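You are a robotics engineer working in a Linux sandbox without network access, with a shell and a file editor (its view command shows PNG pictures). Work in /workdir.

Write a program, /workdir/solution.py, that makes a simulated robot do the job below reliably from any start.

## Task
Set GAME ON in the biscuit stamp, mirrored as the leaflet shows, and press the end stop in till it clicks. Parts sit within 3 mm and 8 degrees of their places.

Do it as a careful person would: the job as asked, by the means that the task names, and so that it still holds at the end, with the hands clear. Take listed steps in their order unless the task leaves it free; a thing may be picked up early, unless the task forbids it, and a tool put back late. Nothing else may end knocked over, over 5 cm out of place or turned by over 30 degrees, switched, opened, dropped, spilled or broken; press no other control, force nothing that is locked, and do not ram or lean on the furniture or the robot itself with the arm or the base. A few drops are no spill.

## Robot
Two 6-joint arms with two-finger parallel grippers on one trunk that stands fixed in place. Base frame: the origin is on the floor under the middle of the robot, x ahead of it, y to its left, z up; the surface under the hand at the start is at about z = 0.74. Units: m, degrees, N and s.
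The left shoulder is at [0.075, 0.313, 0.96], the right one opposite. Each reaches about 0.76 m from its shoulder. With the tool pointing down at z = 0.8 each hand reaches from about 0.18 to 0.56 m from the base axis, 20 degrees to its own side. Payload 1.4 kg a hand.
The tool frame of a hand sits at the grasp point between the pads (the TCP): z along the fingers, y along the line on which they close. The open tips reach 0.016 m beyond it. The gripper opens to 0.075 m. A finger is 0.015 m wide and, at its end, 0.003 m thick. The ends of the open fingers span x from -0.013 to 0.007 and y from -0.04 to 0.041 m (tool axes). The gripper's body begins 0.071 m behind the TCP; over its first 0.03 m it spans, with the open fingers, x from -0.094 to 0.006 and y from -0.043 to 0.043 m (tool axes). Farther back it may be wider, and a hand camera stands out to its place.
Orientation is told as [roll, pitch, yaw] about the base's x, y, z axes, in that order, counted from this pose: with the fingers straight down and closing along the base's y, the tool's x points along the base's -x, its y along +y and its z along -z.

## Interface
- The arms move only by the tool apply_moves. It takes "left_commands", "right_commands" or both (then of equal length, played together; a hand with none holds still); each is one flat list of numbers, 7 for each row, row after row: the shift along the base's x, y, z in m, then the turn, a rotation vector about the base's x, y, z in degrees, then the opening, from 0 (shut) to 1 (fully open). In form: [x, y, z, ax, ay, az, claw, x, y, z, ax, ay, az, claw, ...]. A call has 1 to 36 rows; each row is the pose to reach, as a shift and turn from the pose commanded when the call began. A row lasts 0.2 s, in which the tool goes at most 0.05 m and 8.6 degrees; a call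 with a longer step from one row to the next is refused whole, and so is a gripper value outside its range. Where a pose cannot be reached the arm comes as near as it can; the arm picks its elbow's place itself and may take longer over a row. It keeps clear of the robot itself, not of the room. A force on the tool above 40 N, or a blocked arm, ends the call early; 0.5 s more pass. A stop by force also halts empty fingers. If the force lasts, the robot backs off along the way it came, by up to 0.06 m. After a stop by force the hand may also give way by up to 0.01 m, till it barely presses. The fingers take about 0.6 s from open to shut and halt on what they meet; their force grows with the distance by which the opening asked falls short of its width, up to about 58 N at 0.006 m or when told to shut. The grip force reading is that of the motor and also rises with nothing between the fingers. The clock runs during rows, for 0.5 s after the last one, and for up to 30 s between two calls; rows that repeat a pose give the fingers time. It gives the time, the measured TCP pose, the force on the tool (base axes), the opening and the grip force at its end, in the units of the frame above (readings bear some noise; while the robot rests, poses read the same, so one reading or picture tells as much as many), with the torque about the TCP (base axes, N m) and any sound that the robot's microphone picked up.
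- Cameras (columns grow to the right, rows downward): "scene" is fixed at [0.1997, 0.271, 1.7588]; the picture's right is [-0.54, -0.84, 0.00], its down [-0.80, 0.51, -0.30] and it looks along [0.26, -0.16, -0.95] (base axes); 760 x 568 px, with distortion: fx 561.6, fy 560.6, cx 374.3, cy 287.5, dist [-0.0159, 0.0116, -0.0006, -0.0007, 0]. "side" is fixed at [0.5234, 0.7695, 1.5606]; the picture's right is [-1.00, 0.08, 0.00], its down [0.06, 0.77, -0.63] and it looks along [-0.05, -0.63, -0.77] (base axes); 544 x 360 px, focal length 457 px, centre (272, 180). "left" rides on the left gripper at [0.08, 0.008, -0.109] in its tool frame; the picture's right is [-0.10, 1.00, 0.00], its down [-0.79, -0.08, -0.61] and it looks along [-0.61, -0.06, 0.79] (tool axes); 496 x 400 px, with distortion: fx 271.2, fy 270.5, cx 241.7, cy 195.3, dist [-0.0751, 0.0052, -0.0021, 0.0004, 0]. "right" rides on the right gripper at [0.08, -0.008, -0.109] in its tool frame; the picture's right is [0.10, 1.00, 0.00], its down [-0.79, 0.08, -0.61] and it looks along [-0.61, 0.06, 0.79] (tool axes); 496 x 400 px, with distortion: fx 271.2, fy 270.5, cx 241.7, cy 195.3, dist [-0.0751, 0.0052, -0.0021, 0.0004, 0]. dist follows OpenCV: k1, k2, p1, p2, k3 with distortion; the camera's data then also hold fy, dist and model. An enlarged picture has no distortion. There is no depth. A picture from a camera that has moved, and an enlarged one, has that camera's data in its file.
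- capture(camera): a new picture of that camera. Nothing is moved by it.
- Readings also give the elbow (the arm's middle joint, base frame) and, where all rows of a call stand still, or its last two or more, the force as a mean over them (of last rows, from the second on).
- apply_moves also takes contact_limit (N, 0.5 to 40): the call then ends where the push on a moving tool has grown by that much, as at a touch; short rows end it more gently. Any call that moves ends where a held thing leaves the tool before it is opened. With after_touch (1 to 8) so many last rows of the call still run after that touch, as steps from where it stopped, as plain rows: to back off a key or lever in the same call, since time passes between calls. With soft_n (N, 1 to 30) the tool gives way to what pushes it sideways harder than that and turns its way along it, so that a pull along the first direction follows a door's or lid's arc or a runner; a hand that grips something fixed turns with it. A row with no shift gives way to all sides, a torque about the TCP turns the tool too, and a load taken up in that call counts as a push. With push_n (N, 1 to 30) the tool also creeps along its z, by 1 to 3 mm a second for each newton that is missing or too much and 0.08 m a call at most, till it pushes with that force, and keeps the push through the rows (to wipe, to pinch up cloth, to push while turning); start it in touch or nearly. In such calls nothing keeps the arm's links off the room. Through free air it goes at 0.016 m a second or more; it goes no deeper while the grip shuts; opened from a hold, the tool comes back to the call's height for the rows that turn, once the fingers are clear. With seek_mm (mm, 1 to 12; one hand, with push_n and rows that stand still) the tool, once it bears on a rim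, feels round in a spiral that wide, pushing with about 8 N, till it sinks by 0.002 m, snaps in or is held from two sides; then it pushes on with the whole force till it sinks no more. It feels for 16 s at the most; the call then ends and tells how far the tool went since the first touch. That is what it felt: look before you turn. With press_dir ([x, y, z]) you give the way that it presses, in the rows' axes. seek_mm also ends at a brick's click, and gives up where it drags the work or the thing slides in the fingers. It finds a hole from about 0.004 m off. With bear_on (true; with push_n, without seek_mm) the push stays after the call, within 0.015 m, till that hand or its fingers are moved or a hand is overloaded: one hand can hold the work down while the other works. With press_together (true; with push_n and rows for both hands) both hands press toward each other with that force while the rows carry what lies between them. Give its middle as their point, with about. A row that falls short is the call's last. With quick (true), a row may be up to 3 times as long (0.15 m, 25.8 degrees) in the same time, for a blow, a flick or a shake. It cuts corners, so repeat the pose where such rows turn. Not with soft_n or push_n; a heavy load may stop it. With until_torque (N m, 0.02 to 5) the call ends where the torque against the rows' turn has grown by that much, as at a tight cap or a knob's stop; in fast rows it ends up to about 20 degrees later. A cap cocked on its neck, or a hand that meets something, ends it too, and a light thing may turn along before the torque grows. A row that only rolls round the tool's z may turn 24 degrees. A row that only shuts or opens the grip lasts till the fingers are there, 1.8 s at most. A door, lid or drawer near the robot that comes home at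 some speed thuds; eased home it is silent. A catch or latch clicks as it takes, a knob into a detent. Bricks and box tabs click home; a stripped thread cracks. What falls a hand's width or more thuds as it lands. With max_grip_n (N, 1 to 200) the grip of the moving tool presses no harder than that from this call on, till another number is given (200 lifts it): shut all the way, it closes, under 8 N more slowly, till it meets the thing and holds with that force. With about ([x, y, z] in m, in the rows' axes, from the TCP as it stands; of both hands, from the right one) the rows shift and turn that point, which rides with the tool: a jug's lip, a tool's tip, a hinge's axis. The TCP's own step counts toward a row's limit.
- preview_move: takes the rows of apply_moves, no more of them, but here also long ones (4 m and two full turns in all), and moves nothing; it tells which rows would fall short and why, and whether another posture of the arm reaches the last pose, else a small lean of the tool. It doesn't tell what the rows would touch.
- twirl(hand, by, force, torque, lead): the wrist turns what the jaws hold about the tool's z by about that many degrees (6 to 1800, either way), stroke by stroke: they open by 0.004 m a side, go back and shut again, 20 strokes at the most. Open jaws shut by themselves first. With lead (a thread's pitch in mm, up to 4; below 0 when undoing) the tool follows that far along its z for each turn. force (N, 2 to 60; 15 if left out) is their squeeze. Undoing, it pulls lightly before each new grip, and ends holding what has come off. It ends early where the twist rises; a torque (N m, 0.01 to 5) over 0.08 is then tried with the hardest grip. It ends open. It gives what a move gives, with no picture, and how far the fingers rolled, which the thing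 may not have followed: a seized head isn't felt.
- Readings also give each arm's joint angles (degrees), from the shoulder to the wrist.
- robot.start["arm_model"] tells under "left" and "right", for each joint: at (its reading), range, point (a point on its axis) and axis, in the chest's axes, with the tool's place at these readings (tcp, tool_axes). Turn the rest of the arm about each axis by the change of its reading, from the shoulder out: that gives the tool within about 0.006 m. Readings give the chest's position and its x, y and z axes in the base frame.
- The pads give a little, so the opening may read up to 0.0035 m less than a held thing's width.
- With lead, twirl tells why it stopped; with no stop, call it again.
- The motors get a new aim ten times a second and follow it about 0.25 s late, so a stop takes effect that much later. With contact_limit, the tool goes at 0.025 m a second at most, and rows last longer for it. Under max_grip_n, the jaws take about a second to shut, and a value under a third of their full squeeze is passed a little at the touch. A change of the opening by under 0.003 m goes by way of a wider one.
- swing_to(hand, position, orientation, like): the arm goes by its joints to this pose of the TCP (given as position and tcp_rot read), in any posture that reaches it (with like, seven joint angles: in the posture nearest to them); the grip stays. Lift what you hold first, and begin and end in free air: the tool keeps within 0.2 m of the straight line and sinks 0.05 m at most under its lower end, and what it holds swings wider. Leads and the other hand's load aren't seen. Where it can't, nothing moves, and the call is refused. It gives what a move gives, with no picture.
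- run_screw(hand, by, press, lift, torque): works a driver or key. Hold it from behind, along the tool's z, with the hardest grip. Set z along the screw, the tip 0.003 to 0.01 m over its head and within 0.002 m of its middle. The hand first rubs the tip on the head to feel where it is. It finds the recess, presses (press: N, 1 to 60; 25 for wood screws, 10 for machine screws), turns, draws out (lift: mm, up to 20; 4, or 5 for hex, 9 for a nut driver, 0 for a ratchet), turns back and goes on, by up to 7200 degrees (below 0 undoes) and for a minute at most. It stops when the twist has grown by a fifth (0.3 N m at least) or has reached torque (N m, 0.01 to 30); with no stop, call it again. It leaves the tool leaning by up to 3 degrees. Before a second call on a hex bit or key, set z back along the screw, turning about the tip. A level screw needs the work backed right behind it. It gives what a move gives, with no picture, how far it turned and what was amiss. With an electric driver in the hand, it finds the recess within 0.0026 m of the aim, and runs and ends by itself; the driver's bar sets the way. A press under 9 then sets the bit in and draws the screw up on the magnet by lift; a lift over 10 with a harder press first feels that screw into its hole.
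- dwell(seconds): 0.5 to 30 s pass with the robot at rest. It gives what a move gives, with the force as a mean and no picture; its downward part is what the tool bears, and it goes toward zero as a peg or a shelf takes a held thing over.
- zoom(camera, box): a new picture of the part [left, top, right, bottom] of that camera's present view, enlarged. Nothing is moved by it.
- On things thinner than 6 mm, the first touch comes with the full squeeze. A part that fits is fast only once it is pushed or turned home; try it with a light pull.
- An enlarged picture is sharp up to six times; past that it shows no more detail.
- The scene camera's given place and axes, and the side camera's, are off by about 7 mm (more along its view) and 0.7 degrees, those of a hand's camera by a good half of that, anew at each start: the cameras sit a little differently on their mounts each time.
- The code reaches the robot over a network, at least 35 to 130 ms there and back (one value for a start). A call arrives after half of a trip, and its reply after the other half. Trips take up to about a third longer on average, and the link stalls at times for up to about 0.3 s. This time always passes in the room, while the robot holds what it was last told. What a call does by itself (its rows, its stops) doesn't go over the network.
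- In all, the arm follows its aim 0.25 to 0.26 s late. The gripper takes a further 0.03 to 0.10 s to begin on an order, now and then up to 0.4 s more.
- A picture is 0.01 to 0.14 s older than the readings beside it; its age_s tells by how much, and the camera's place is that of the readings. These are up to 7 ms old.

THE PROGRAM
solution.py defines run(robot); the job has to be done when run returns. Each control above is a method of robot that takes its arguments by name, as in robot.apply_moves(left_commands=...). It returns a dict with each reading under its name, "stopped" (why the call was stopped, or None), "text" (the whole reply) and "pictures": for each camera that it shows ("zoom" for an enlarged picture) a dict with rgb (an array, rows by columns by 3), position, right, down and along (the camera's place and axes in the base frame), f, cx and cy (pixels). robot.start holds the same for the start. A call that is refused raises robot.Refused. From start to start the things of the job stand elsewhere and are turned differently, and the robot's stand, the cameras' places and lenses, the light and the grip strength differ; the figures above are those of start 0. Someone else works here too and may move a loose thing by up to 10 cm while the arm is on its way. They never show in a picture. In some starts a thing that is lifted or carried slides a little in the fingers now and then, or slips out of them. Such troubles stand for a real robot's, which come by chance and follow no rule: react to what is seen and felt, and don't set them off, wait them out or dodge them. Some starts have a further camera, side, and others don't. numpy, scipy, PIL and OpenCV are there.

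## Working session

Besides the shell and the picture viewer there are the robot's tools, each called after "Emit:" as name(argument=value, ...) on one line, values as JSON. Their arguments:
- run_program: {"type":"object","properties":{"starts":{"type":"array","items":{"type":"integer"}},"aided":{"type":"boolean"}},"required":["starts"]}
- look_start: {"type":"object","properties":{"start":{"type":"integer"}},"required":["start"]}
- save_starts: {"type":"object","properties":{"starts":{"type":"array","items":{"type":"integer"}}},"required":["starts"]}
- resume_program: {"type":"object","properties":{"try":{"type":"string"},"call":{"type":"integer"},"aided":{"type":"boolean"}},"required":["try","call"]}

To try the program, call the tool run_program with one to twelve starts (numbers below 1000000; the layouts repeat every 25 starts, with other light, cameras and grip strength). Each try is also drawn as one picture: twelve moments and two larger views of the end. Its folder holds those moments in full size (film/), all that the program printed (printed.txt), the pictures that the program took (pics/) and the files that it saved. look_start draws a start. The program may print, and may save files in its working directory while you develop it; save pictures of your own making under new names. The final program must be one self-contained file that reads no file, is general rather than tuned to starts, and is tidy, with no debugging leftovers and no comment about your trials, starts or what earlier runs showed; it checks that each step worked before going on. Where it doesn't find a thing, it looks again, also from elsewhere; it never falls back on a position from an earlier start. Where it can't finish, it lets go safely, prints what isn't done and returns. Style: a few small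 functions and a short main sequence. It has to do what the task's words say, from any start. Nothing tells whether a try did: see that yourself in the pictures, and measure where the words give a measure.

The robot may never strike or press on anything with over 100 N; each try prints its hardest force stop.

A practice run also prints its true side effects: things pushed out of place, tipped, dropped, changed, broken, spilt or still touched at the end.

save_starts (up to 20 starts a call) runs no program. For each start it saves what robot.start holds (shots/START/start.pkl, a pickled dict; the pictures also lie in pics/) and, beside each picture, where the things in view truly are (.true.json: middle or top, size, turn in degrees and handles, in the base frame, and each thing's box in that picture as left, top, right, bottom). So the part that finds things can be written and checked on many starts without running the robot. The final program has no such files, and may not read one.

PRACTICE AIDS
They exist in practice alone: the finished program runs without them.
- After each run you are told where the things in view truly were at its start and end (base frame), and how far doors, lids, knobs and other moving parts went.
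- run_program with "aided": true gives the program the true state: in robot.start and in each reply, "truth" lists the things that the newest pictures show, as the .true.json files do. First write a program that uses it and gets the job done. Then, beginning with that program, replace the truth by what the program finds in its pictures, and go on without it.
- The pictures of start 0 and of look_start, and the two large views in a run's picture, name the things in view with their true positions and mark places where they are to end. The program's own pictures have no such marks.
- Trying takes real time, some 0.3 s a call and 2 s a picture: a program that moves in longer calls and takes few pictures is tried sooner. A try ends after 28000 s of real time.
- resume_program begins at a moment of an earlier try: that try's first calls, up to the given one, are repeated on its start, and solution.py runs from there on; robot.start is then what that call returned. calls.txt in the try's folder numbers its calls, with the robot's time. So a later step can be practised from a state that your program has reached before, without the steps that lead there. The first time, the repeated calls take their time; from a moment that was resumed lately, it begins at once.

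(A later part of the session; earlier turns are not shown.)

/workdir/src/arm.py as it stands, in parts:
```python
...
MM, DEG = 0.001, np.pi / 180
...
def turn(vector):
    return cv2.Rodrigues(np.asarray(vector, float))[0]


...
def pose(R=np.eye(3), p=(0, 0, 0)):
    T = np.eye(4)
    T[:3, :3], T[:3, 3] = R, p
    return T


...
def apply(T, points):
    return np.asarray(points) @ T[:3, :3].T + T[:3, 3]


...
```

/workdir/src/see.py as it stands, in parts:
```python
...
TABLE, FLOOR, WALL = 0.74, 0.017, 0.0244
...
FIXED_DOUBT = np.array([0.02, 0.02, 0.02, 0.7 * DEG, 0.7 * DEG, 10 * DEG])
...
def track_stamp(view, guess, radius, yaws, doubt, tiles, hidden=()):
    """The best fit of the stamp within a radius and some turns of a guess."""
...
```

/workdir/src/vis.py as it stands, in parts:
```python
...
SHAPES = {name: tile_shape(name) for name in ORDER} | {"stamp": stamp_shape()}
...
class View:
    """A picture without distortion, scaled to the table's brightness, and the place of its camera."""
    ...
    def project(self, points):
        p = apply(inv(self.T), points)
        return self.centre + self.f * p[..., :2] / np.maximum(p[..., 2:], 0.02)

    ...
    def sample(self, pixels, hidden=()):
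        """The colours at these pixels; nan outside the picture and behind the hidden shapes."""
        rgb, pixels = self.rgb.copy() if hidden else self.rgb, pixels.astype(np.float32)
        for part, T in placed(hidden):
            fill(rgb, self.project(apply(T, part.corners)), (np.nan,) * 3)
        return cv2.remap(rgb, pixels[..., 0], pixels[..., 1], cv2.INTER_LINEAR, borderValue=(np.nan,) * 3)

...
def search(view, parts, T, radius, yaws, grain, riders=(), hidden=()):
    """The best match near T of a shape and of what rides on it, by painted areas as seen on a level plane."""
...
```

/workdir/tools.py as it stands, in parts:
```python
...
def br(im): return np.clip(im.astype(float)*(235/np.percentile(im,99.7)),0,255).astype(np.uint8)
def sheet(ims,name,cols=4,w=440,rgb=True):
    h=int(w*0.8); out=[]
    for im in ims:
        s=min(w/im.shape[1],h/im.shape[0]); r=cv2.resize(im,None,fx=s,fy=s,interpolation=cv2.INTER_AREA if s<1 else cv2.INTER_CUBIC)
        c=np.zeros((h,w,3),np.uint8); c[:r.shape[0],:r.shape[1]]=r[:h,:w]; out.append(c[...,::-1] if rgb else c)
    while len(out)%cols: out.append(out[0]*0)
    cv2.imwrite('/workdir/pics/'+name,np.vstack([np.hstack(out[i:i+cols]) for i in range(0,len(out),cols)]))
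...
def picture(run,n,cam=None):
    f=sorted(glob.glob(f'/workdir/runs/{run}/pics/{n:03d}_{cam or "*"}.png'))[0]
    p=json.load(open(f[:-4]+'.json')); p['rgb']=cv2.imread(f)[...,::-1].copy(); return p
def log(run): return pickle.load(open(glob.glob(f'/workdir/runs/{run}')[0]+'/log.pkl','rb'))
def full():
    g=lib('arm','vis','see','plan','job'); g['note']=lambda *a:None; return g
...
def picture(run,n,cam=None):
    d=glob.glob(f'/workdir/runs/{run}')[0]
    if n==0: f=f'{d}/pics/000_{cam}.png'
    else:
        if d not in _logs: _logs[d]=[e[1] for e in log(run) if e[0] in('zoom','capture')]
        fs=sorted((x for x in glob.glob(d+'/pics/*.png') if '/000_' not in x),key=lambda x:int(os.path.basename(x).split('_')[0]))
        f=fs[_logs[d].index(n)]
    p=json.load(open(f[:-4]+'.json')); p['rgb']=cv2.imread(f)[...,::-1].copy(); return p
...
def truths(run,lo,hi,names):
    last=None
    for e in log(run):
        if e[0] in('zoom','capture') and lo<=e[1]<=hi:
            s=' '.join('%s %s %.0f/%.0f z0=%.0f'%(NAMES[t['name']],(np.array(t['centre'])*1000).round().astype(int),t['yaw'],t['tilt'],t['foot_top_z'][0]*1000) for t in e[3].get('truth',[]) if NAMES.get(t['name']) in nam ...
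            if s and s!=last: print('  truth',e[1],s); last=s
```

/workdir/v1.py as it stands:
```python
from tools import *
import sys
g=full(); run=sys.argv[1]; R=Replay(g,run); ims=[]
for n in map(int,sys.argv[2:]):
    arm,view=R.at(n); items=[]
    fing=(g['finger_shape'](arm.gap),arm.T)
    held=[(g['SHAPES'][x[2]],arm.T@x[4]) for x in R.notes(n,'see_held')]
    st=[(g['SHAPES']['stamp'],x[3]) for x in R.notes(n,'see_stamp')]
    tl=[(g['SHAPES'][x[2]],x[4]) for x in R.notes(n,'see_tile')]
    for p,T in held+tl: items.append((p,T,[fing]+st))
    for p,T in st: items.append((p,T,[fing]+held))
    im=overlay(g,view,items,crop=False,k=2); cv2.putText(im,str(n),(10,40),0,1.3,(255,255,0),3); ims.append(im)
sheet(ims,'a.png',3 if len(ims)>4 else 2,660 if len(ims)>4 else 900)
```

```bash
cd /workdir; export OMP_NUM_THREADS=1; python3 lg.py 012_start27 0 75 moves | cut -c1-200 | head -120; python3 -c "
from tools import *
truths('012_start27',0,80,('N','stamp'))"
```

```text
   1 l t=1 rows=1 cmd=[0.0 0.0 0.0] p=[308.8 201.0 868.2] F=[3.8 -1.8 -0.3] gap=75.0  
   2 l t=2 rows=2 cmd=[0.0 0.0 0.0] p=[319.1 199.7 867.2] F=[2.3 -0.4 -0.6] gap=75.0  
3 calibrate left 0.76 [0.2 2.3 2.5]
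   4 l t=8 rows=26 cmd=[-112.3 121.7 55.4] p=[212.2 324.6 927.3] F=[2.2 0.9 1.9] gap=75.0  
   5 r t=10 rows=1 cmd=[0.0 0.0 0.0] p=[310.3 -202.0 877.3] F=[-0.2 0.0 0.6] gap=75.2  
   6 r t=10 rows=2 cmd=[0.0 0.0 0.0] p=[322.1 -199.7 874.8] F=[0.7 -0.5 1.3] gap=75.2  
7 calibrate right 0.68 [0.1 -0.1 -3.2]
   8 r t=17 rows=26 cmd=[-111.5 -120.1 55.9] p=[213.9 -323.5 927.5] F=[1.3 0.1 1.1] gap=75.2  
10 stamp scene [0.84 0.85]
11 tile scene N 1.80 <466.2 -47.9 738.3|-0.4 0.2 23.2>
11 survey N <455.9 88.6 740.0|-0.2 -0.2 178.4> <466.2 -47.9 738.3|-0.4 0.2 23.2> [24]
11 off N [59.8 136.2 -18.3 -0.0 0.9 -155.2]
11 plan N 0.78 right <-2.5 0.0 27.7|180.0 15.0 180.0> 0.00 <385.7 90.5 760.7|0.2 0.2 -1.6> True
   12 r t=29 rows=36 cmd=[218.9 235.7 -90.0] p=[427.2 -87.8 839.7] F=[-4.5 -2.1 0.1] gap=36.0  
   13 r t=31 rows=8 cmd=[34.0 38.5 -20.3] p=[463.0 -48.6 821.4] F=[-5.7 -3.7 -0.9] gap=36.0  
14 see_tile N 0.87 <453.4 -43.1 737.6|-0.7 2.6 24.1> <27.6 9.6 79.3|-179.9 -17.2 179.0> 0.72
   15 r t=33 rows=4 cmd=[-14.6 3.3 -40.0] p=[450.6 -43.1 786.5] F=[-0.1 -0.3 1.5] gap=36.0  
16 see_tile N 0.91 <455.0 -41.4 736.9|-0.6 3.0 23.8> <5.7 0.2 49.5|179.8 -15.0 -179.9> 0.75
   17 r t=35 rows=3 cmd=[5.0 -0.4 -4.9] p=[451.6 -43.0 780.2] F=[-1.4 -1.7 0.7] gap=36.0  
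   18 r t=36 rows=3 cmd=[2.7 1.8 0.1] p=[456.1 -40.8 780.3] F=[-0.5 -1.3 1.0] gap=36.0  
   19 r t=37 rows=3 cmd=[-7.1 -4.2 -0.2] p=[455.7 -40.7 780.2] F=[-0.4 -0.3 1.8] gap=36.0  
20 see_tile N 0.93 <455.9 -42.0 736.9|-0.7 3.1 23.7> <10.3 -0.9 42.1|179.9 -16.3 179.8> 0.76
   21 r t=39 rows=3 cmd=[6.2 2.4 -7.3] p=[453.7 -42.5 772.5] F=[-2.6 -1.9 1.8] gap=36.0  
   22 r t=40 rows=3 cmd=[1.3 0.7 -7.8] p=[457.0 -40.2 766.2] F=[-0.7 -0.5 1.2] gap=36.0  
   23 r t=42 rows=3 cmd=[-7.0 -5.1 -1.5] p=[454.7 -41.8 764.7] F=[-2.0 -1.2 1.1] gap=36.0  
23 closing <5.0 -0.2 27.4|-179.8 -15.5 -179.8> <5.4 0.0 27.3|180.0 -15.0 180.0>
   24 r t=44 rows=2 cmd=[0.0 0.0 0.0] p=[452.8 -43.2 763.7] F=[-2.2 -1.4 2.0] gap=21.4  
24 gap 21.40 22.00
   25 r t=46 rows=7 cmd=[9.4 6.2 79.2] p=[450.8 -45.3 816.1] F=[0.3 -0.3 -1.7] gap=21.4  
26 see_held N 0.89 <1.4 0.2 26.7|-180.0 -14.4 -179.8> [-3.4 0.2 -0.8 -0.0 -0.6 0.2]
   27 r t=51 rows=20 cmd=[-88.8 138.0 -0.6] p=[367.8 98.5 840.3] F=[-5.5 -7.2 -1.1] gap=21.4  
28 see_stamp 0.76 <446.7 89.2 737.2|1.9 -2.1 179.0>
   29 r t=55 rows=5 cmd=[4.0 -8.0 -34.9] p=[370.7 89.1 803.2] F=[-5.0 -6.2 -0.3] gap=21.4  
30 see_stamp 0.71 <448.5 89.4 738.3|2.1 -2.3 178.8>
30 see_held N 0.77 <1.8 0.1 29.0|180.0 -13.0 -179.7> [0.4 -0.0 2.3 0.0 -1.4 0.1]
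30 miss [4.6 4.2 12.7 0.4 1.1 0.0] 16.17
   31 r t=59 rows=3 cmd=[1.9 -0.3 -9.1] p=[373.5 90.4 796.7] F=[-3.5 -5.6 0.7] gap=21.3  
   32 r t=60 rows=3 cmd=[1.9 2.3 2.5] p=[374.8 92.3 797.9] F=[-5.0 -6.0 -0.2] gap=21.3  
   33 r t=62 rows=3 cmd=[3.1 -1.2 -0.2] p=[375.7 92.7 798.3] F=[-3.0 -3.2 0.5] gap=21.3  
34 see_stamp 0.75 <449.6 89.1 738.1|2.1 -2.3 178.6>
34 see_held N 0.67 <1.3 0.1 29.8|179.9 -10.6 -179.8> [-0.4 -0.1 0.8 0.1 -2.4 -0.1]
34 miss [0.3 0.1 7.5 -0.3 3.1 -0.2] 10.97
   35 r t=66 rows=5 cmd=[-1.3 0.3 0.4] p=[378.1 93.3 798.2] F=[-4.8 -6.3 -0.3] gap=21.3  
36 see_stamp 0.74 <449.4 90.2 738.2|2.0 -2.2 178.8>
36 see_held N 0.80 <2.0 0.0 29.9|179.8 -12.4 -179.7> [0.7 -0.0 0.1 0.1 1.9 0.1]
36 miss [-0.2 0.3 7.0 -0.0 -1.8 -0.3] 10.46
   37 r t=70 rows=3 cmd=[-1.2 0.6 -3.4] p=[377.6 93.6 797.8] F=[-4.4 -4.1 1.2] gap=21.3  
   38 r t=71 rows=3 cmd=[-0.7 -0.5 -3.0] p=[377.2 93.4 796.6] F=[-2.8 -3.3 1.7] gap=21.3  
39 see_stamp 0.75 <449.1 90.1 738.5|2.0 -2.1 178.8>
39 miss [0.5 0.1 5.2 -0.1 -2.3 -0.9] 8.72
   40 r t=74 rows=3 cmd=[1.7 1.7 -5.0] p=[377.7 93.8 796.3] F=[-6.3 -5.6 3.0] gap=21.3  
   41 r t=75 rows=3 cmd=[-1.4 -0.1 -4.5] p=[377.4 93.7 796.2] F=[-3.6 -3.2 5.3] gap=21.3  
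   42 r t=76 rows=3 cmd=[1.5 2.1 3.4] p=[378.4 95.1 796.4] F=[-2.1 -3.3 4.5] gap=21.3  
   43 r t=78 rows=3 cmd=[-2.2 -3.0 -7.0] p=[378.3 95.0 796.1] F=[-3.9 -4.8 5.3] gap=21.3  
44 see_stamp 0.77 <449.0 90.4 738.1|2.1 -2.2 178.7>
44 miss [-0.7 -1.4 5.2 -0.5 -2.3 -0.3] 8.67
   45 r t=81 rows=3 cmd=[0.0 0.9 34.7] p=[378.6 93.5 797.5] F=[3.5 3.7 -1.0] gap=21.3  
   46 r t=82 rows=3 cmd=[0.8 2.0 0.8] p=[378.2 92.0 797.6] F=[0.8 0.1 -1.4] gap=21.3  
   47 r t=83 rows=3 cmd=[0.7 -0.2 -0.0] p=[378.8 90.8 797.8] F=[1.2 1.3 -0.2] gap=21.3  
48 see_stamp 0.69 <447.6 91.8 739.6|2.1 -2.2 178.9>
48 miss [-3.3 4.8 5.2 1.3 -1.0 -0.8] 8.69
   49 r t=87 rows=3 cmd=[-3.8 4.2 2.5] p=[374.0 94.7 798.4] F=[3.5 3.7 -0.6] gap=21.3  
   50 r t=88 rows=3 cmd=[1.0 0.2 2.1] p=[374.5 94.1 798.5] F=[2.9 3.3 -1.6] gap=21.3  
   51 r t=89 rows=3 cmd=[0.4 0.7 2.2] p=[374.5 94.5 798.8] F=[2.1 2.6 -1.5] gap=21.3  
52 see_stamp 0.77 <448.2 91.5 740.3|2.0 -1.9 178.9>
52 see_held N 0.53 <2.0 0.0 29.9|179.8 -12.4 -179.7> [0.0 0.0 0.0 0.0 0.0 0.0]
52 miss [1.4 1.0 5.9 1.4 -0.9 -1.3] 9.42
   53 r t=92 rows=3 cmd=[-2.7 -4.7 -33.7] p=[374.9 95.8 796.5] F=[-0.9 -1.7 4.5] gap=21.3  
   54 r t=93 rows=3 cmd=[0.1 -1.5 -3.0] p=[375.1 95.5 796.3] F=[-0.9 -2.3 4.0] gap=21.3  
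   55 r t=95 rows=3 cmd=[-0.1 -1.1 -5.5] p=[375.2 95.6 796.1] F=[-4.8 -5.4 5.7] gap=21.3  
   56 r t=96 rows=3 cmd=[2.5 2.1 5.9] p=[376.1 96.2 796.5] F=[-4.8 -7.9 3.6] gap=21.3  
57 see_stamp 0.76 <448.2 91.8 739.0|2.1 -1.8 179.0>
57 miss [-0.4 -0.5 5.1 1.3 -0.8 -0.0] 8.60
   58 r t=99 rows=3 cmd=[-1.1 -1.3 -4.5] p=[376.2 96.2 796.3] F=[-5.5 -6.8 4.9] gap=21.3  
   59 r t=100 rows=3 cmd=[-1.1 -1.3 -4.4] p=[376.2 95.7 796.1] F=[-1.0 -1.4 7.1] gap=21.3  
   60 r t=102 rows=3 cmd=[1.1 2.3 4.1] p=[376.1 96.1 796.2] F=[-1.9 -2.2 6.7] gap=21.3  
   61 r t=103 rows=3 cmd=[-1.2 -1.5 -6.7] p=[376.1 96.1 796.0] F=[-2.2 -1.6 8.1] gap=21.3  
62 see_stamp 0.77 <447.8 91.5 738.7|2.2 -1.8 178.9>
62 miss [-0.9 -0.5 4.9 1.3 -0.5 -0.1] 8.44
   63 r t=106 rows=3 cmd=[2.1 2.6 8.6] p=[376.3 96.2 796.2] F=[-1.4 -2.6 5.6] gap=21.3  
   64 r t=107 rows=3 cmd=[-1.1 -1.4 -4.7] p=[376.6 96.0 796.0] F=[-1.3 -2.2 6.8] gap=21.3  
   65 r t=108 rows=3 cmd=[-1.7 -1.7 -6.8] p=[376.3 96.5 795.6] F=[-5.3 -6.9 6.8] gap=21.3  
   66 r t=110 rows=3 cmd=[-1.7 -2.1 -6.4] p=[375.9 96.1 795.1] F=[1.9 1.9 10.9] gap=21.3  
67 see_stamp 0.74 <447.7 91.6 738.4|2.2 -1.7 178.9>
67 miss [-1.0 -0.4 4.4 1.4 -0.5 -0.6] 7.91
   68 r t=113 rows=3 cmd=[4.2 4.2 16.8] p=[376.5 96.7 795.6] F=[0.4 0.1 6.5] gap=21.3  
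   69 r t=114 rows=3 cmd=[-3.9 0.0 -4.3] p=[376.1 96.8 795.4] F=[-0.4 -0.4 7.5] gap=21.3  
   70 r t=115 rows=3 cmd=[-1.7 -2.1 -6.6] p=[376.1 96.8 795.2] F=[-1.0 -1.2 8.5] gap=21.3  
   71 r t=117 rows=3 cmd=[1.7 2.1 6.6] p=[376.2 96.9 795.4] F=[1.3 0.6 7.0] gap=21.3  
72 see_stamp 0.78 <447.6 92.3 738.7|2.3 -1.8 178.9>
72 miss [-1.3 -0.7 4.4 1.3 -0.4 0.7] 7.88
   73 r t=118 rows=3 cmd=[-1.5 -1.1 -3.9] p=[376.1 96.9 795.2] F=[-0.3 -1.7 8.6] gap=21.3  
   74 r t=120 rows=3 cmd=[1.3 2.1 6.7] p=[376.4 96.7 795.5] F=[2.4 3.9 9.4] gap=21.3  
   75 r t=121 rows=3 cmd=[-1.9 -0.5 -6.5] p=[376.3 97.1 795.2] F=[-0.7 -1.9 8.4] gap=21.3  
  truth 3 stamp [446  98 756] -2/0 z0=740 N [456 -37 750] -157/0 z0=740
  truth 26 stamp [446  98 756] -2/0 z0=740 N [453 -40 802] -157/0 z0=791
  truth 28 stamp [446  98 756] -2/0 z0=740 N [369 106 822] 177/4 z0=811
  truth 30 stamp [446  98 756] -2/0 z0=740 N [370  96 784] 178/1 z0=774
  truth 34 stamp [446  98 756] -2/0 z0=740 N [375 100 778] 178/0 z0=768
  truth 36 stamp [446  98 756] -2/0 z0=740 N [376 100 778] 178/2 z0=767
  truth 39 stamp [446  98 756] -2/0 z0=740 N [376 100 776] 177/3 z0=765
  truth 44 stamp [446  98 756] -2/0 z0=740 N [377 102 776] 178/3 z0=765
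  truth 48 stamp [446  98 756] -2/0 z0=740 N [379  96 776] 177/2 z0=765
  truth 52 stamp [446  98 756] -2/0 z0=740 N [375 100 777] 177/2 z0=765
  truth 57 stamp [446  99 756] -2/0 z0=740 N [377 101 776] 178/2 z0=765
  truth 62 stamp [446  99 756] -2/0 z0=740 N [377 102 776] 178/1 z0=765
  truth 67 stamp [446  99 756] -2/0 z0=740 N [377 102 775] 178/0 z0=765
  truth 72 stamp [446  99 756] -2/0 z0=740 N [378 102 775] 179/0 z0=765
  truth 77 stamp [446  99 756] -2/0 z0=740 N [378 103 775] 179/0 z0=765
```

```bash
cd /workdir; export OMP_NUM_THREADS=1; python3 v1.py 012_start27 30 39 2>&1 | tail -3
```

```text
(no output)
```

View /workdir/pics/a.png

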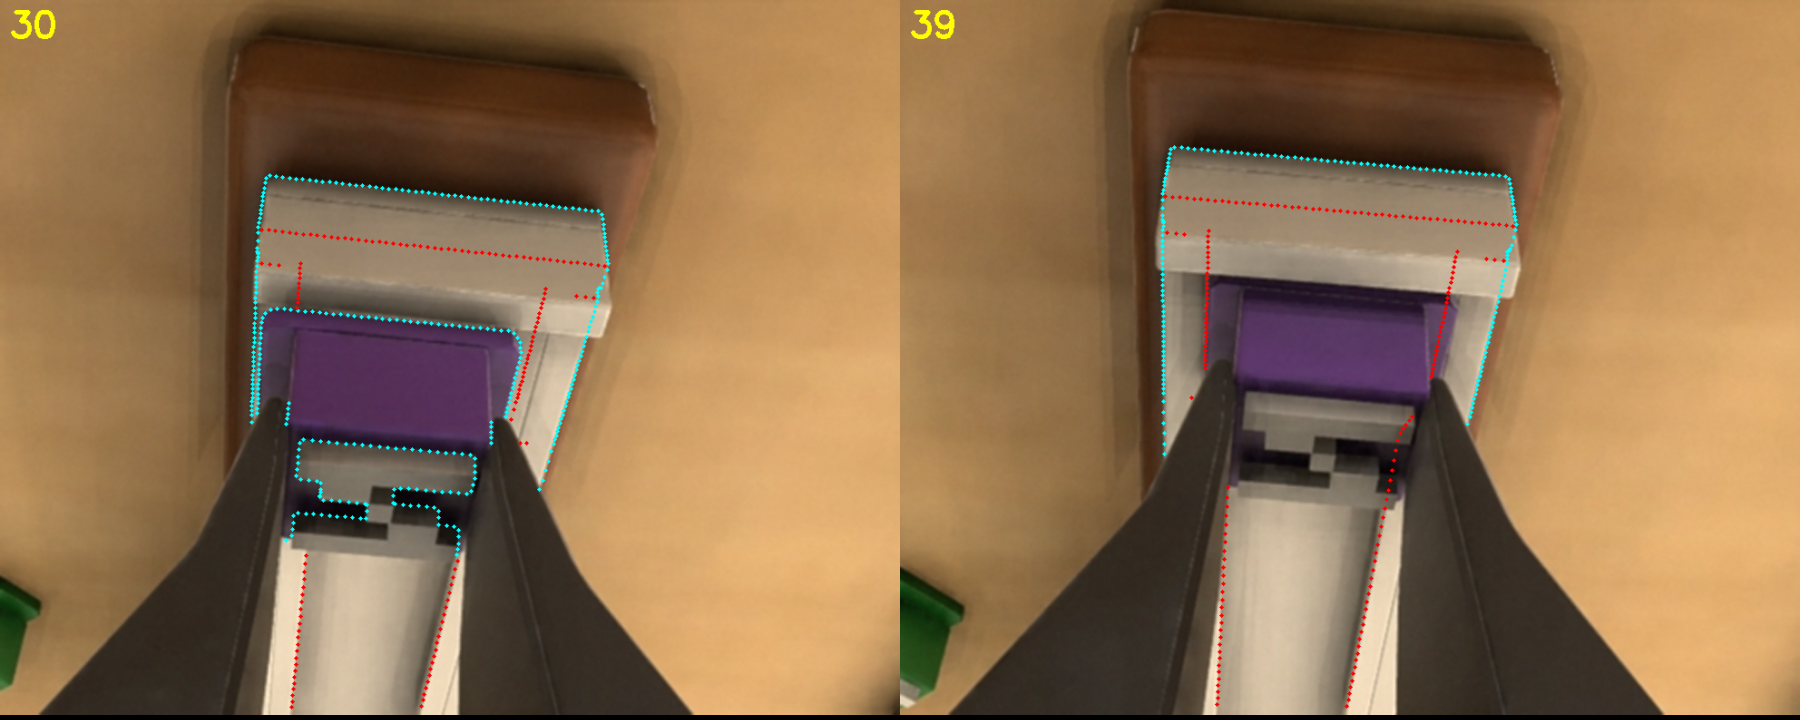

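```bash
cd /workdir; export OMP_NUM_THREADS=1; for r in runs/012_start*; do echo -n "$r "; python3 lg.py $(basename $r) 0 14 stamp | head -2 | tr '\n' ' '; echo; done; python3 - <<'E'
from tools import *
ims=[]
for s in range(25,37):
    r=f'012_start{s}'; n=[e[1] for e in log(r) if e[0]=='zoom' and e[2]['camera']=='scene'][0]
    ims.append(br(picture(r,n)['rgb']))
sheet(ims,'b.png',4,500)
E
```

```text
runs/012_start25 10 stamp scene [0.68 0.82] 
runs/012_start26 10 stamp scene [0.86 0.89] 
runs/012_start27 10 stamp scene [0.84 0.85] 
runs/012_start28 10 stamp scene [0.87 0.88] 
runs/012_start29 10 stamp scene [0.75 0.87] 
runs/012_start30 10 stamp scene [0.91 0.75] 
runs/012_start31 10 stamp scene [0.97 0.80] 
runs/012_start32 10 stamp scene [0.51 0.91] 
runs/012_start33 10 stamp scene [0.83 0.89] 
runs/012_start34 10 stamp scene [0.67 0.87] 
runs/012_start35 10 stamp scene [0.91 0.77] 
runs/012_start36 10 stamp scene [0.47 0.62] 
```

View /workdir/pics/b.png

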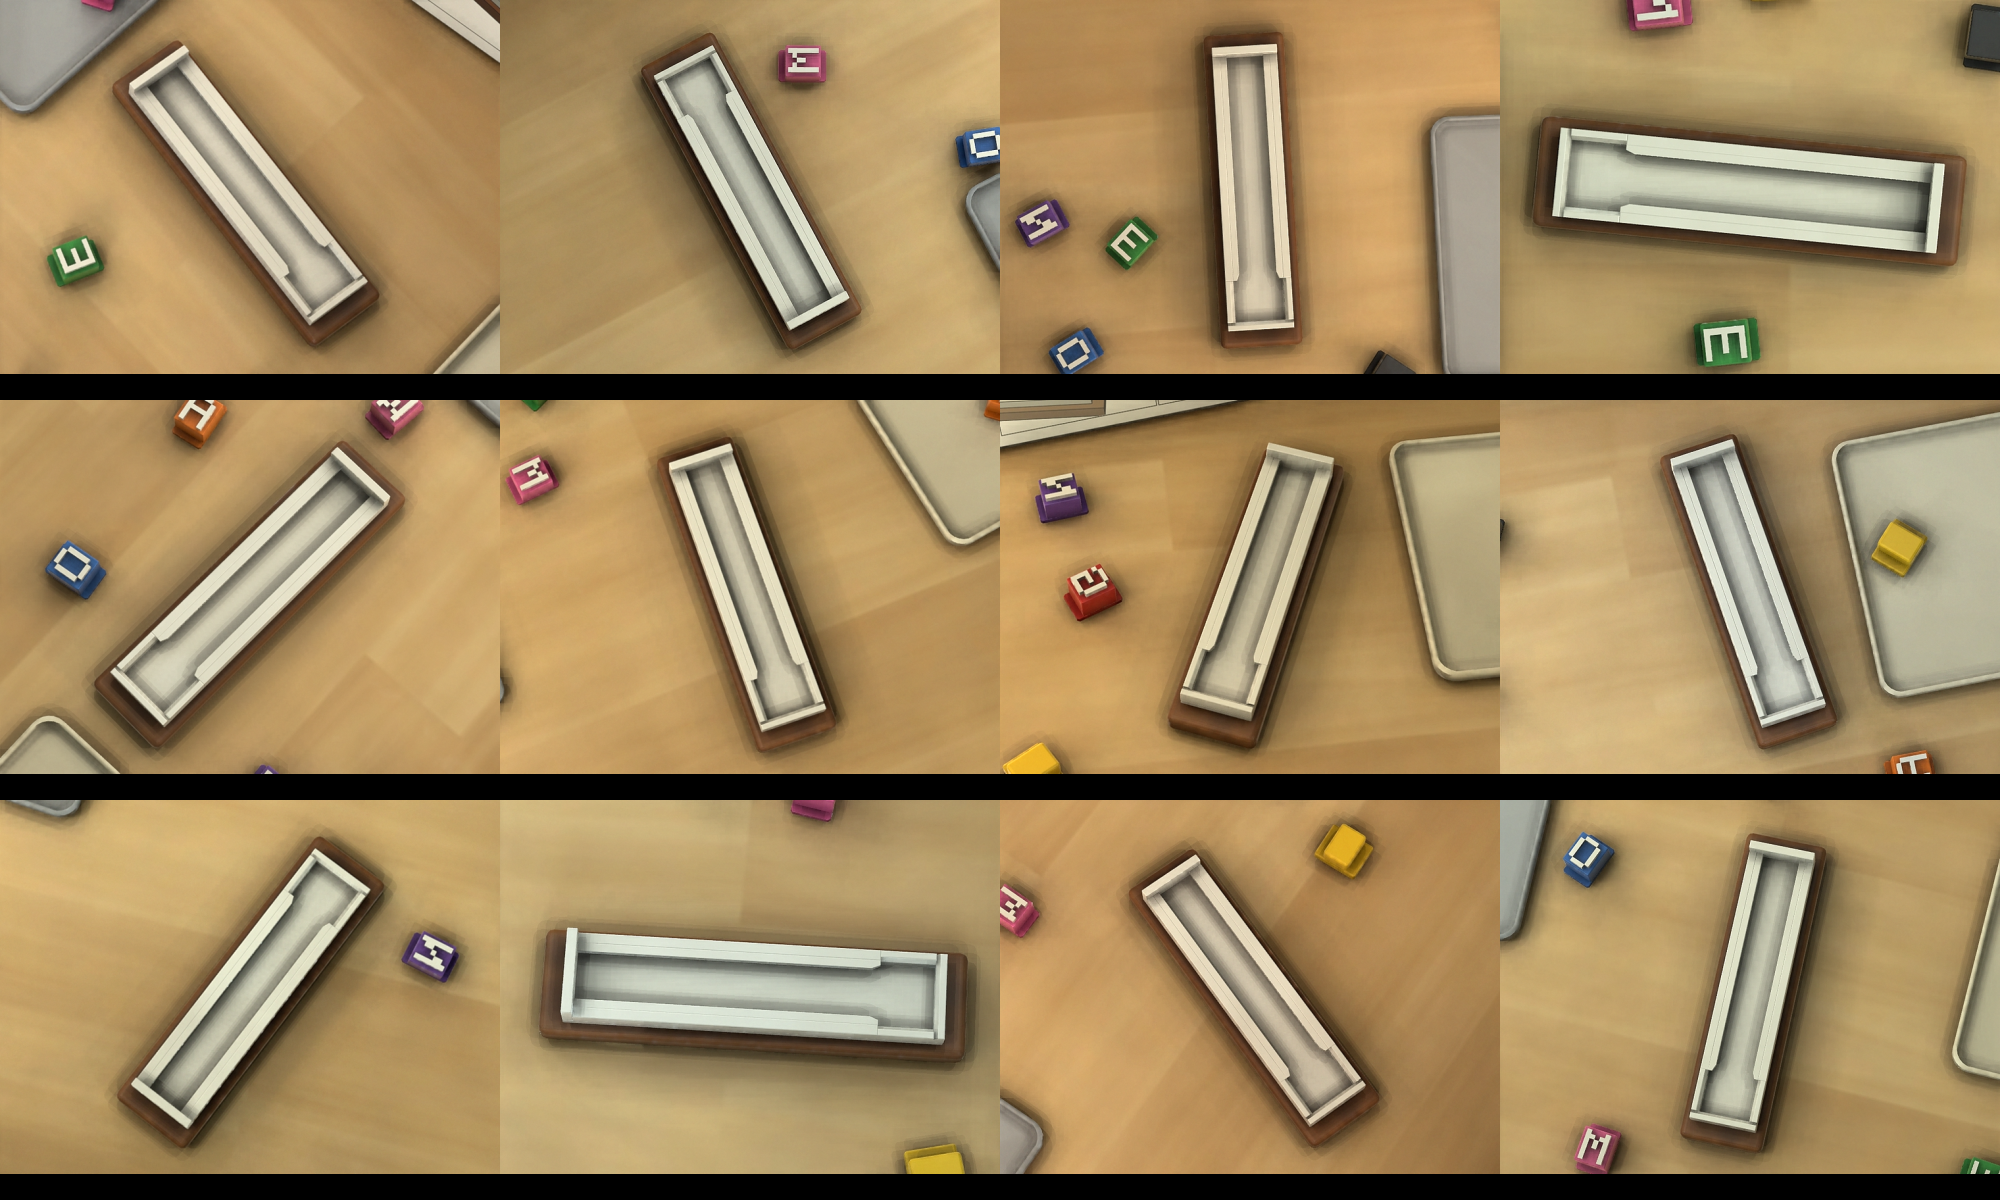

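```bash
cd /workdir; export OMP_NUM_THREADS=1; cat > b5.py <<'E'
from tools import *
import sys
g=full(); globals().update(g)
def breaks(view, stamp):
    xs = np.arange(-76, 77, 2) * MM
    lips = np.array([[(x, y, WALL) for x in xs] for y in (-0.0135, 0.0135)])
    shade = view.sample(view.project(apply(stamp, lips))).mean(-1)
    change = np.nan_to_num(np.abs(shade / np.median(shade, axis=1)[:, None] - 1))
    return change[:, xs > 0.06].mean() , change[:, xs < -0.06].mean()
for d in sorted(glob.glob('runs/0*')):
    r=os.path.basename(d)
    if r<'007': continue
    L=log(r); zs=[e for e in L if e[0]=='zoom' and e[2]['camera']=='scene']
    if not zs: continue
    n=zs[0][1]; wide=View(picture(r,0,'scene')); view=View(picture(r,n),None,wide)
    tr=[t for t in L[0][3]['truth'] if t['name']=='biscuit stamp'][0]
    _,guess=search(wide,SHAPES['stamp'],pose(p=(0.46,0,TABLE)),0.27,np.arange(0,180,5)*DEG,2.5*MM)
    out=[]
    for end in (0,np.pi):
        s,T=track_stamp(view,guess@pose(turn(end*Z)),0.012,np.arange(-6,7,1.5)*DEG,FIXED_DOUBT,{})
        right=np.cos(np.arctan2(T[1,0],T[0,0])-tr['yaw']*DEG)>0
        out.append((right,s,*breaks(view,T)))
    out.sort(reverse=True)
    print(r,' | '.join('%d %.2f  %.2f %.2f'%o for o in out))
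E
python3 b5.py
```

```text
Traceback (most recent call last):
  File "/workdir/b5.py", line 13, in <module>
    L=log(r); zs=[e for e in L if e[0]=='zoom' and e[2]['camera']=='scene']
                                  ~^^^
KeyError: 0
```

```bash
cd /workdir; export OMP_NUM_THREADS=1; cat runs/012_start35/printed.txt | head -40; python3 lg.py 012_start35 SETBACK plan off | cut -c1-170 | head -70
```

```text
O: it did not go into the bay
O: it did not go into the bay
O: it was not gripped squarely
blank: it is held too low for the bay
blank: it did not go into the bay
M: it did not go into the bay
M: it did not go into the bay
M: it was not gripped squarely
M: it was not gripped squarely
M: it was not gripped squarely
M: it was not gripped squarely
M: it was not gripped squarely
M: it was not gripped squarely
M: the left arm stopped: stopped in row 1 (left hand): the force on the tool passed its limit at 40 N (the readings are from after the stop); the commanded pose is now the measured one
M: it was not gripped squarely
M: the left arm stopped: stopped in row 4 (left hand): the force on the tool passed its limit at 40 N (the readings are from after the stop); the commanded pose is now the measured one
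M: the left arm stopped: stopped in row 5 (left hand): the force on the tool passed its limit at 40 N (the readings are from after the stop); the commanded pose is now the measured one
M: it was not gripped squarely
M: it was not gripped squarely
Not done: M, A, G, stop
11 off N [-74.7 184.2 -17.1 -0.2 -0.3 -62.8]
11 plan N 0.02 right <1.5 0.0 27.8|180.0 -0.0 180.0> 0.00 <298.9 31.0 760.8|-0.3 0.2 -19.5> True
41 off N [143.9 0.1 0.1 0.1 0.2 -0.0]
73 off N [-0.0 0.2 -0.0 -0.0 -0.2 1.0]
76 off O [-125.9 -126.5 -16.8 -0.5 -0.1 -21.5]
76 plan O 2.16 left <4.9 -0.0 28.0|180.0 30.0 -0.0> 0.00 <299.2 31.0 760.9|0.4 -0.3 160.5> True
164 SETBACK O it did not go into the bay
168 off O [391.5 123.2 -760.0 -0.6 -0.6 -160.5]
168 plan O 1.09 left <6.0 -0.2 26.3|-179.9 30.3 0.1> 0.00 <299.2 31.0 760.9|0.5 -0.3 160.5> True
241 SETBACK O it did not go into the bay
245 off O [391.6 123.1 -760.0 -0.6 -0.6 -160.5]
245 plan O 2.32 left <6.0 -0.2 26.3|-179.9 30.3 0.1> 0.00 <390.0 80.0 740.0|0.0 -0.0 80.0> False
256 off O [47.2 -78.9 -16.8 -0.2 -0.4 -84.6]
256 plan O 0.02 left <-1.0 0.0 26.8|180.0 -0.0 -0.0> 0.00 <299.2 31.0 760.9|0.4 -0.3 160.5> True
280 SETBACK O it was not gripped squarely
285 off O [56.4 -79.0 -17.3 -0.1 -0.5 -85.4]
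285 plan O 0.02 left <-2.4 0.0 27.3|180.0 -0.0 -0.0> 0.00 <299.2 31.0 760.9|0.4 -0.3 160.5> True
333 off O [125.6 0.2 0.0 -0.5 0.1 0.2]
369 off O [-0.2 0.5 0.0 -0.2 0.1 0.7]
375 off blank [119.0 -377.0 -15.4 -0.5 -0.5 -135.6]
375 plan blank 2.56 left <-0.0 -3.6 27.5|180.0 -15.0 90.0> 0.00 <300.2 31.6 760.9|-0.4 0.3 -19.9> True
393 SETBACK blank it is held too low for the bay
397 off blank [371.5 126.5 -759.8 -0.5 -0.5 -160.1]
397 plan blank 2.23 left <0.5 -10.6 16.7|-179.8 -43.0 89.7> 0.00 <370.0 90.0 740.0|0.0 -0.0 140.0> False
407 off blank [67.9 -85.1 -16.2 -0.4 0.1 -20.4]
407 plan blank 0.02 left <-0.4 0.0 27.3|180.0 -0.0 -0.0> 0.00 <300.2 31.6 760.9|0.4 -0.3 160.1> True
481 SETBACK blank it did not go into the bay
485 off blank [366.9 135.0 -760.1 -0.6 -0.5 -159.0]
485 plan blank 0.64 left <-2.8 0.1 22.7|179.9 -6.8 -0.1> 0.00 <300.0 36.0 760.9|0.4 -0.3 159.0> True
506 off blank [100.4 0.3 0.0 -0.1 0.0 -0.5]
538 off blank [-1.8 1.2 0.0 -0.0 -0.0 -1.4]
541 off E [-242.8 275.9 -19.4 -0.5 0.2 8.0]
541 plan E 0.09 right <-0.2 0.0 27.2|180.0 5.0 -0.0> 0.00 <300.0 36.1 761.0|0.5 -0.4 158.9> True
578 off E [84.7 0.8 0.0 -0.0 -0.0 0.3]
610 off E [-0.2 0.9 0.0 -0.2 0.1 -0.2]
613 off M [-133.5 -92.6 -16.0 -0.5 0.1 -69.4]
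613 plan M 1.92 left <8.5 -0.0 30.0|180.0 25.0 -0.0> 0.00 <304.1 34.1 761.0|0.6 -0.4 159.0> True
706 SETBACK M it did not go into the bay
710 off M [330.7 133.7 -760.6 -0.7 -0.6 -159.0]
710 plan M 1.65 left <16.6 0.2 26.3|-179.8 34.4 0.2> 0.00 <304.1 34.1 761.0|0.5 -0.4 159.0> True
784 SETBACK M it did not go into the bay
789 off M [330.7 133.9 -760.6 -0.7 -0.6 -159.0]
789 plan M 2.53 left <16.6 0.2 26.3|-179.8 34.4 0.2> 0.00 <380.0 90.0 740.0|0.0 -0.0 80.0> False
802 off M [19.2 -96.9 -14.2 -1.0 -0.2 -101.9]
802 plan M 0.02 left <-1.0 0.0 26.8|180.0 -0.0 -0.0> 0.00 <304.1 34.1 761.0|0.5 -0.4 159.0> True
826 SETBACK M it was not gripped squarely
832 off M [19.2 -96.9 -13.9 -1.0 -0.2 -102.0]
832 plan M 0.02 left <-1.0 0.0 26.8|180.0 -0.0 -0.0> 0.00 <304.1 34.1 761.0|0.5 -0.4 159.0> True
856 SETBACK M it was not gripped squarely
862 off M [18.3 -96.7 -13.3 -1.0 -0.3 -102.3]
862 plan M 0.02 left <-1.0 0.0 26.8|180.0 -0.0 -0.0> 0.00 <304.1 34.1 761.0|0.5 -0.4 159.0> True
886 SETBACK M it was not gripped squarely
892 off M [18.1 -96.7 -13.0 -1.1 -0.1 -102.3]
892 plan M 0.02 left <-1.0 0.0 26.8|180.0 -0.0 -0.0> 0.00 <304.1 34.1 761.0|0.5 -0.4 159.0> True
916 SETBACK M it was not gripped squarely
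922 off M [7.9 -94.3 -11.8 -1.3 0.1 -105.8]
922 plan M 0.08 left <-1.0 0.0 26.8|180.0 -0.0 -0.0> 0.00 <304.1 34.1 761.0|0.5 -0.4 159.0> True
946 SETBACK M it was not gripped squarely
952 off M [8.1 -94.2 -10.9 -1.3 0.3 -105.8]
952 plan M 0.09 left <-1.0 0.0 26.8|180.0 -0.0 -0.0> 0.00 <304.1 34.1 761.0|0.5 -0.4 159.0> True
976 SETBACK M it was not gripped squarely
982 off M [4.7 -93.3 -10.6 -1.5 0.4 -104.7]
982 plan M 0.05 left <-1.0 0.0 26.8|180.0 -0.0 -0.0> 0.00 <304.1 34.1 761.0|0.5 -0.4 159.0> True
   1006 l t=1759 rows=2 cmd=[0.0 0.0 0.0] p=[403.6 110.0 763.7] F=[0.0 0.1 1.7] gap=0.0 stopped in row 1 (left hand): the force on the tool passed its limit at 40 N (the 
1006 SETBACK M the left arm stopped: stopped in row 1 (left hand): the force on the tool passed its limit at 40 N (the readings are from after the stop); the commanded po
1013 off M [-11.5 -87.8 -9.2 -1.3 0.9 -111.7]
1013 plan M 0.43 left <-2.0 0.0 27.1|180.0 -5.0 -0.0> 0.00 <304.1 34.1 761.0|0.5 -0.4 159.0> True
1037 SETBACK M it was not gripped squarely
1043 off M [-28.5 -81.5 -8.2 -1.4 1.0 -109.2]
1043 plan M 0.23 left <-1.0 0.0 26.8|180.0 -0.0 -0.0> 0.00 <304.1 34.1 761.0|0.5 -0.4 159.0> True
```

```bash
cd /workdir; export OMP_NUM_THREADS=1; sed -i "s/if r<'007': continue/if r<'010': continue/" b5.py; python3 b5.py
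```

```text
010_start25 1 0.82  0.44 0.04 | 0 0.68  0.05 0.44
010_start26 1 0.89  0.47 0.02 | 0 0.86  0.02 0.45
010_start30 1 0.91  0.47 0.02 | 0 0.76  0.04 0.48
010_start32 1 0.91  0.42 0.03 | 0 0.51  0.06 0.43
011_start25 1 0.82  0.44 0.04 | 0 0.68  0.05 0.44
011_start26 1 0.89  0.46 0.02 | 0 0.86  0.02 0.44
011_start30 1 0.91  0.47 0.02 | 0 0.76  0.04 0.48
011_start32 1 0.91  0.42 0.03 | 0 0.51  0.06 0.43
012_start25 1 0.82  0.44 0.04 | 0 0.68  0.05 0.44
012_start26 1 0.89  0.47 0.02 | 0 0.86  0.02 0.45
012_start27 1 0.84  0.42 0.01 | 0 0.85  0.01 0.43
012_start28 1 0.88  0.42 0.04 | 0 0.87  0.04 0.43
012_start29 1 0.87  0.46 0.04 | 0 0.75  0.05 0.46
012_start30 1 0.91  0.47 0.02 | 0 0.76  0.04 0.48
012_start31 1 0.97  0.47 0.03 | 0 0.80  0.09 0.47
012_start32 1 0.91  0.42 0.03 | 0 0.51  0.06 0.43
012_start33 1 0.89  0.48 0.04 | 0 0.83  0.04 0.48
012_start34 1 0.87  0.46 0.03 | 0 0.67  0.03 0.47
012_start35 1 0.91  0.47 0.03 | 0 0.77  0.05 0.47
012_start36 1 0.62  0.48 0.01 | 0 0.47  0.03 0.48
```

```bash
cd /workdir; export OMP_NUM_THREADS=1; python3 lg.py 012_start35 76 125 moves| cut -c1-170 ; python3 -c "
from tools import *
truths('012_start35',76,125,('O','stamp'))"
```

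```text
76 tile scene O 1.82 <577.1 66.5 738.2|0.1 -0.3 139.0>
76 survey O <365.3 7.3 740.0|0.4 -0.3 160.5> <577.1 66.5 738.2|0.1 -0.3 139.0> [26]
76 off O [-125.9 -126.5 -16.8 -0.5 -0.1 -21.5]
76 plan O 2.16 left <4.9 -0.0 28.0|180.0 30.0 -0.0> 0.00 <299.2 31.0 760.9|0.4 -0.3 160.5> True
   77 l t=159 rows=36 cmd=[262.4 -171.8 -65.0] p=[464.1 154.6 862.8] F=[-4.3 1.3 0.5] gap=36.0  
   78 l t=164 rows=21 cmd=[118.3 -82.7 -42.5] p=[592.3 70.4 826.1] F=[-8.7 3.2 -0.2] gap=36.0  
79 see_tile O 0.72 <585.5 57.8 734.8|-2.0 -2.1 141.6> <42.7 -13.8 80.9|176.7 31.8 -2.5> 0.70
   80 l t=166 rows=6 cmd=[-13.1 -6.4 -49.6] p=[579.5 59.9 782.6] F=[-0.5 0.4 1.5] gap=36.0  
81 see_tile O 0.89 <585.3 56.5 736.4|-2.6 -2.3 141.9> <15.2 -0.5 44.2|179.0 29.5 -0.4> 0.82
   82 l t=168 rows=3 cmd=[2.2 -2.3 -1.4] p=[583.1 57.4 782.0] F=[1.0 0.0 0.5] gap=36.0  
83 see_tile O 0.91 <584.7 56.1 736.5|-2.6 -2.4 142.2> <19.7 -2.0 41.0|179.8 30.5 -0.2> 0.85
   84 l t=170 rows=3 cmd=[-3.9 -3.3 -9.6] p=[578.8 58.0 769.1] F=[-0.4 0.5 1.3] gap=36.0  
   85 l t=171 rows=3 cmd=[10.3 -3.9 27.8] p=[580.5 58.0 770.5] F=[-0.8 0.9 -0.9] gap=36.0  
   86 l t=172 rows=3 cmd=[0.2 -1.1 -6.1] p=[585.5 55.1 771.8] F=[5.8 -1.5 -0.2] gap=36.0  
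   87 l t=174 rows=3 cmd=[-2.6 1.2 -2.8] p=[582.0 56.3 766.1] F=[3.7 -1.3 -0.8] gap=36.0  
   88 l t=175 rows=3 cmd=[-0.9 1.4 -1.7] p=[580.6 57.0 764.6] F=[6.4 -3.1 -1.0] gap=36.0  
88 closing <10.0 0.7 26.6|179.4 30.4 -0.5> <9.8 0.0 26.3|180.0 30.0 -0.0>
   89 l t=177 rows=2 cmd=[0.0 0.0 0.0] p=[580.7 56.8 764.6] F=[1.0 -0.2 -0.4] gap=20.9  
89 gap 20.90 22.00
   90 l t=179 rows=7 cmd=[3.0 0.8 64.2] p=[580.8 57.7 815.7] F=[-0.1 0.8 -2.6] gap=20.9  
91 see_held O 0.80 <8.0 -0.1 25.7|179.9 30.3 0.0> [-1.7 -0.1 -0.9 -0.1 0.3 0.1]
   92 l t=187 rows=33 cmd=[-271.6 -21.2 8.0] p=[313.1 33.6 839.9] F=[3.3 -2.9 -1.2] gap=20.9  
93 see_stamp 0.83 <384.1 9.0 742.2|-2.7 0.7 163.7>
   94 l t=188 rows=6 cmd=[-7.2 -1.3 -46.5] p=[308.2 29.8 812.3] F=[0.7 0.9 1.4] gap=20.9  
95 see_stamp 0.86 <383.0 7.4 743.5|-2.8 1.2 163.5>
95 see_held O 0.84 <8.0 -0.1 25.7|179.9 30.3 0.0> [0.0 0.0 0.0 0.0 0.0 0.0]
95 miss [0.7 -3.1 23.5 0.7 -0.9 -0.7] 27.02
   96 l t=190 rows=3 cmd=[1.9 -4.0 -8.7] p=[309.0 29.9 812.5] F=[-0.1 1.5 2.5] gap=20.9  
   97 l t=191 rows=3 cmd=[-2.0 2.5 -0.7] p=[308.6 30.0 812.3] F=[0.5 -0.6 1.2] gap=20.9  
   98 l t=192 rows=3 cmd=[0.1 -0.4 0.2] p=[308.3 29.8 812.1] F=[0.9 0.0 1.4] gap=20.9  
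   99 l t=193 rows=3 cmd=[0.3 0.1 0.2] p=[308.1 29.8 812.0] F=[0.1 0.3 0.9] gap=20.9  
100 see_stamp 0.88 <383.4 7.4 744.0|-2.8 1.5 163.6>
100 see_held O 0.84 <8.0 -0.1 25.7|179.9 30.3 0.0> [0.0 0.0 0.0 0.0 0.0 0.0]
100 miss [0.9 -3.2 23.1 0.6 -1.0 -0.6] 26.57
   101 l t=195 rows=3 cmd=[0.4 -0.1 0.3] p=[308.1 29.9 811.9] F=[0.2 0.2 1.0] gap=20.9  
   102 l t=196 rows=3 cmd=[0.0 -0.1 0.1] p=[308.0 29.9 811.8] F=[-0.2 1.0 1.9] gap=20.9  
   103 l t=198 rows=3 cmd=[0.1 -0.0 0.1] p=[307.9 29.9 811.7] F=[0.0 0.9 1.9] gap=20.9  
   104 l t=199 rows=3 cmd=[-0.1 0.2 -0.5] p=[307.9 29.9 811.6] F=[-0.2 1.7 0.6] gap=20.9  
105 see_stamp 0.86 <383.6 7.4 744.0|-2.8 1.5 163.5>
105 see_held O 0.84 <8.0 -0.1 25.7|179.9 30.3 0.0> [0.0 0.0 -0.0 0.0 0.0 0.0]
105 miss [1.3 -3.1 22.7 0.5 -1.1 -0.6] 26.24
   106 l t=200 rows=3 cmd=[-0.4 -0.4 0.0] p=[307.8 30.1 811.5] F=[0.2 1.2 1.0] gap=20.9  
   107 l t=202 rows=3 cmd=[0.1 -0.2 0.1] p=[307.5 30.0 811.5] F=[0.8 -0.4 1.3] gap=20.9  
   108 l t=203 rows=3 cmd=[0.3 0.0 -0.0] p=[307.5 30.1 811.4] F=[-0.5 1.5 1.6] gap=20.9  
   109 l t=204 rows=3 cmd=[0.0 -0.1 0.1] p=[307.4 30.1 811.3] F=[0.4 0.5 2.8] gap=20.9  
110 see_stamp 0.83 <383.6 7.8 744.1|-2.9 1.5 163.6>
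110 see_held O 0.84 <8.0 -0.1 25.7|179.9 30.3 0.0> [0.0 -0.0 0.0 0.0 0.0 0.0]
110 miss [1.7 -3.0 22.4 0.5 -1.1 -0.6] 25.87
   111 l t=206 rows=3 cmd=[0.3 0.4 0.2] p=[307.3 30.1 811.2] F=[0.1 0.6 0.5] gap=20.9  
   112 l t=207 rows=3 cmd=[0.1 -0.0 0.1] p=[307.1 30.2 811.3] F=[0.0 0.5 0.8] gap=20.9  
   113 l t=208 rows=3 cmd=[0.2 -0.1 -0.1] p=[307.2 30.3 811.2] F=[0.0 1.0 1.1] gap=20.9  
   114 l t=210 rows=3 cmd=[-0.1 -0.1 0.1] p=[307.2 30.3 811.2] F=[-0.1 1.2 1.2] gap=20.9  
115 see_stamp 0.82 <383.7 7.9 744.3|-2.9 1.6 163.6>
115 see_held O 0.82 <8.0 -0.1 25.7|179.9 30.3 0.0> [-0.0 0.0 0.0 0.0 0.0 0.0]
115 miss [2.1 -3.0 22.1 0.5 -1.2 -0.6] 25.58
   116 l t=211 rows=3 cmd=[0.1 0.1 0.2] p=[307.2 30.3 811.1] F=[-0.7 1.0 0.5] gap=20.9  
   117 l t=212 rows=3 cmd=[0.0 -0.0 0.1] p=[307.2 30.3 811.0] F=[-1.0 1.7 0.8] gap=20.9  
   118 l t=214 rows=3 cmd=[0.0 -0.0 0.1] p=[307.2 30.3 811.0] F=[-0.6 1.2 0.1] gap=20.9  
   119 l t=215 rows=3 cmd=[-0.2 0.2 -0.6] p=[307.1 30.3 811.0] F=[-1.0 0.5 0.0] gap=20.9  
120 see_stamp 0.81 <383.7 7.9 744.2|-2.9 1.5 163.6>
120 see_held O 0.81 <8.0 -0.1 25.7|179.9 30.3 0.0> [0.0 0.0 -0.0 0.0 0.0 0.0]
120 miss [2.2 -2.9 22.0 0.4 -1.2 -0.6] 25.46
   121 l t=216 rows=3 cmd=[0.1 0.1 -0.1] p=[307.1 30.3 810.9] F=[0.0 1.0 1.6] gap=20.9  
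   122 l t=218 rows=3 cmd=[0.0 -0.0 0.1] p=[307.1 30.3 810.9] F=[-0.5 1.1 0.5] gap=20.9  
   123 l t=219 rows=3 cmd=[0.0 0.0 0.0] p=[307.1 30.4 810.9] F=[0.0 0.4 1.1] gap=20.9  
   124 l t=220 rows=3 cmd=[-0.0 -0.1 -0.0] p=[307.0 30.4 810.8] F=[-0.9 1.4 0.5] gap=20.9  
125 see_stamp 0.82 <383.7 8.0 744.2|-2.9 1.5 163.6>
125 see_held O 0.80 <8.0 -0.1 25.7|179.9 30.3 0.0> [0.0 -0.0 -0.0 0.0 0.0 0.0]
125 miss [2.3 -3.0 21.7 0.4 -1.2 -0.6] 25.24
  truth 76 stamp [374   3 756] 161/0 z0=740 O [584  63 750] 139/0 z0=740
  truth 91 stamp [374   3 756] 161/0 z0=740 O [583  63 801] 139/0 z0=791
  truth 93 stamp [374   3 756] 161/0 z0=740 O [312  33 824] 158/4 z0=812
  truth 95 stamp [374   3 756] 161/0 z0=740 O [308  30 795] 161/1 z0=784
  truth 105 stamp [374   3 756] 161/0 z0=740 O [307  30 794] 161/1 z0=784
  truth 110 stamp [374   3 756] 161/0 z0=740 O [307  30 794] 161/1 z0=783
  truth 115 stamp [374   3 756] 161/0 z0=740 O [306  30 794] 161/1 z0=783
  truth 125 stamp [374   3 756] 161/0 z0=740 O [306  30 793] 161/1 z0=783
```

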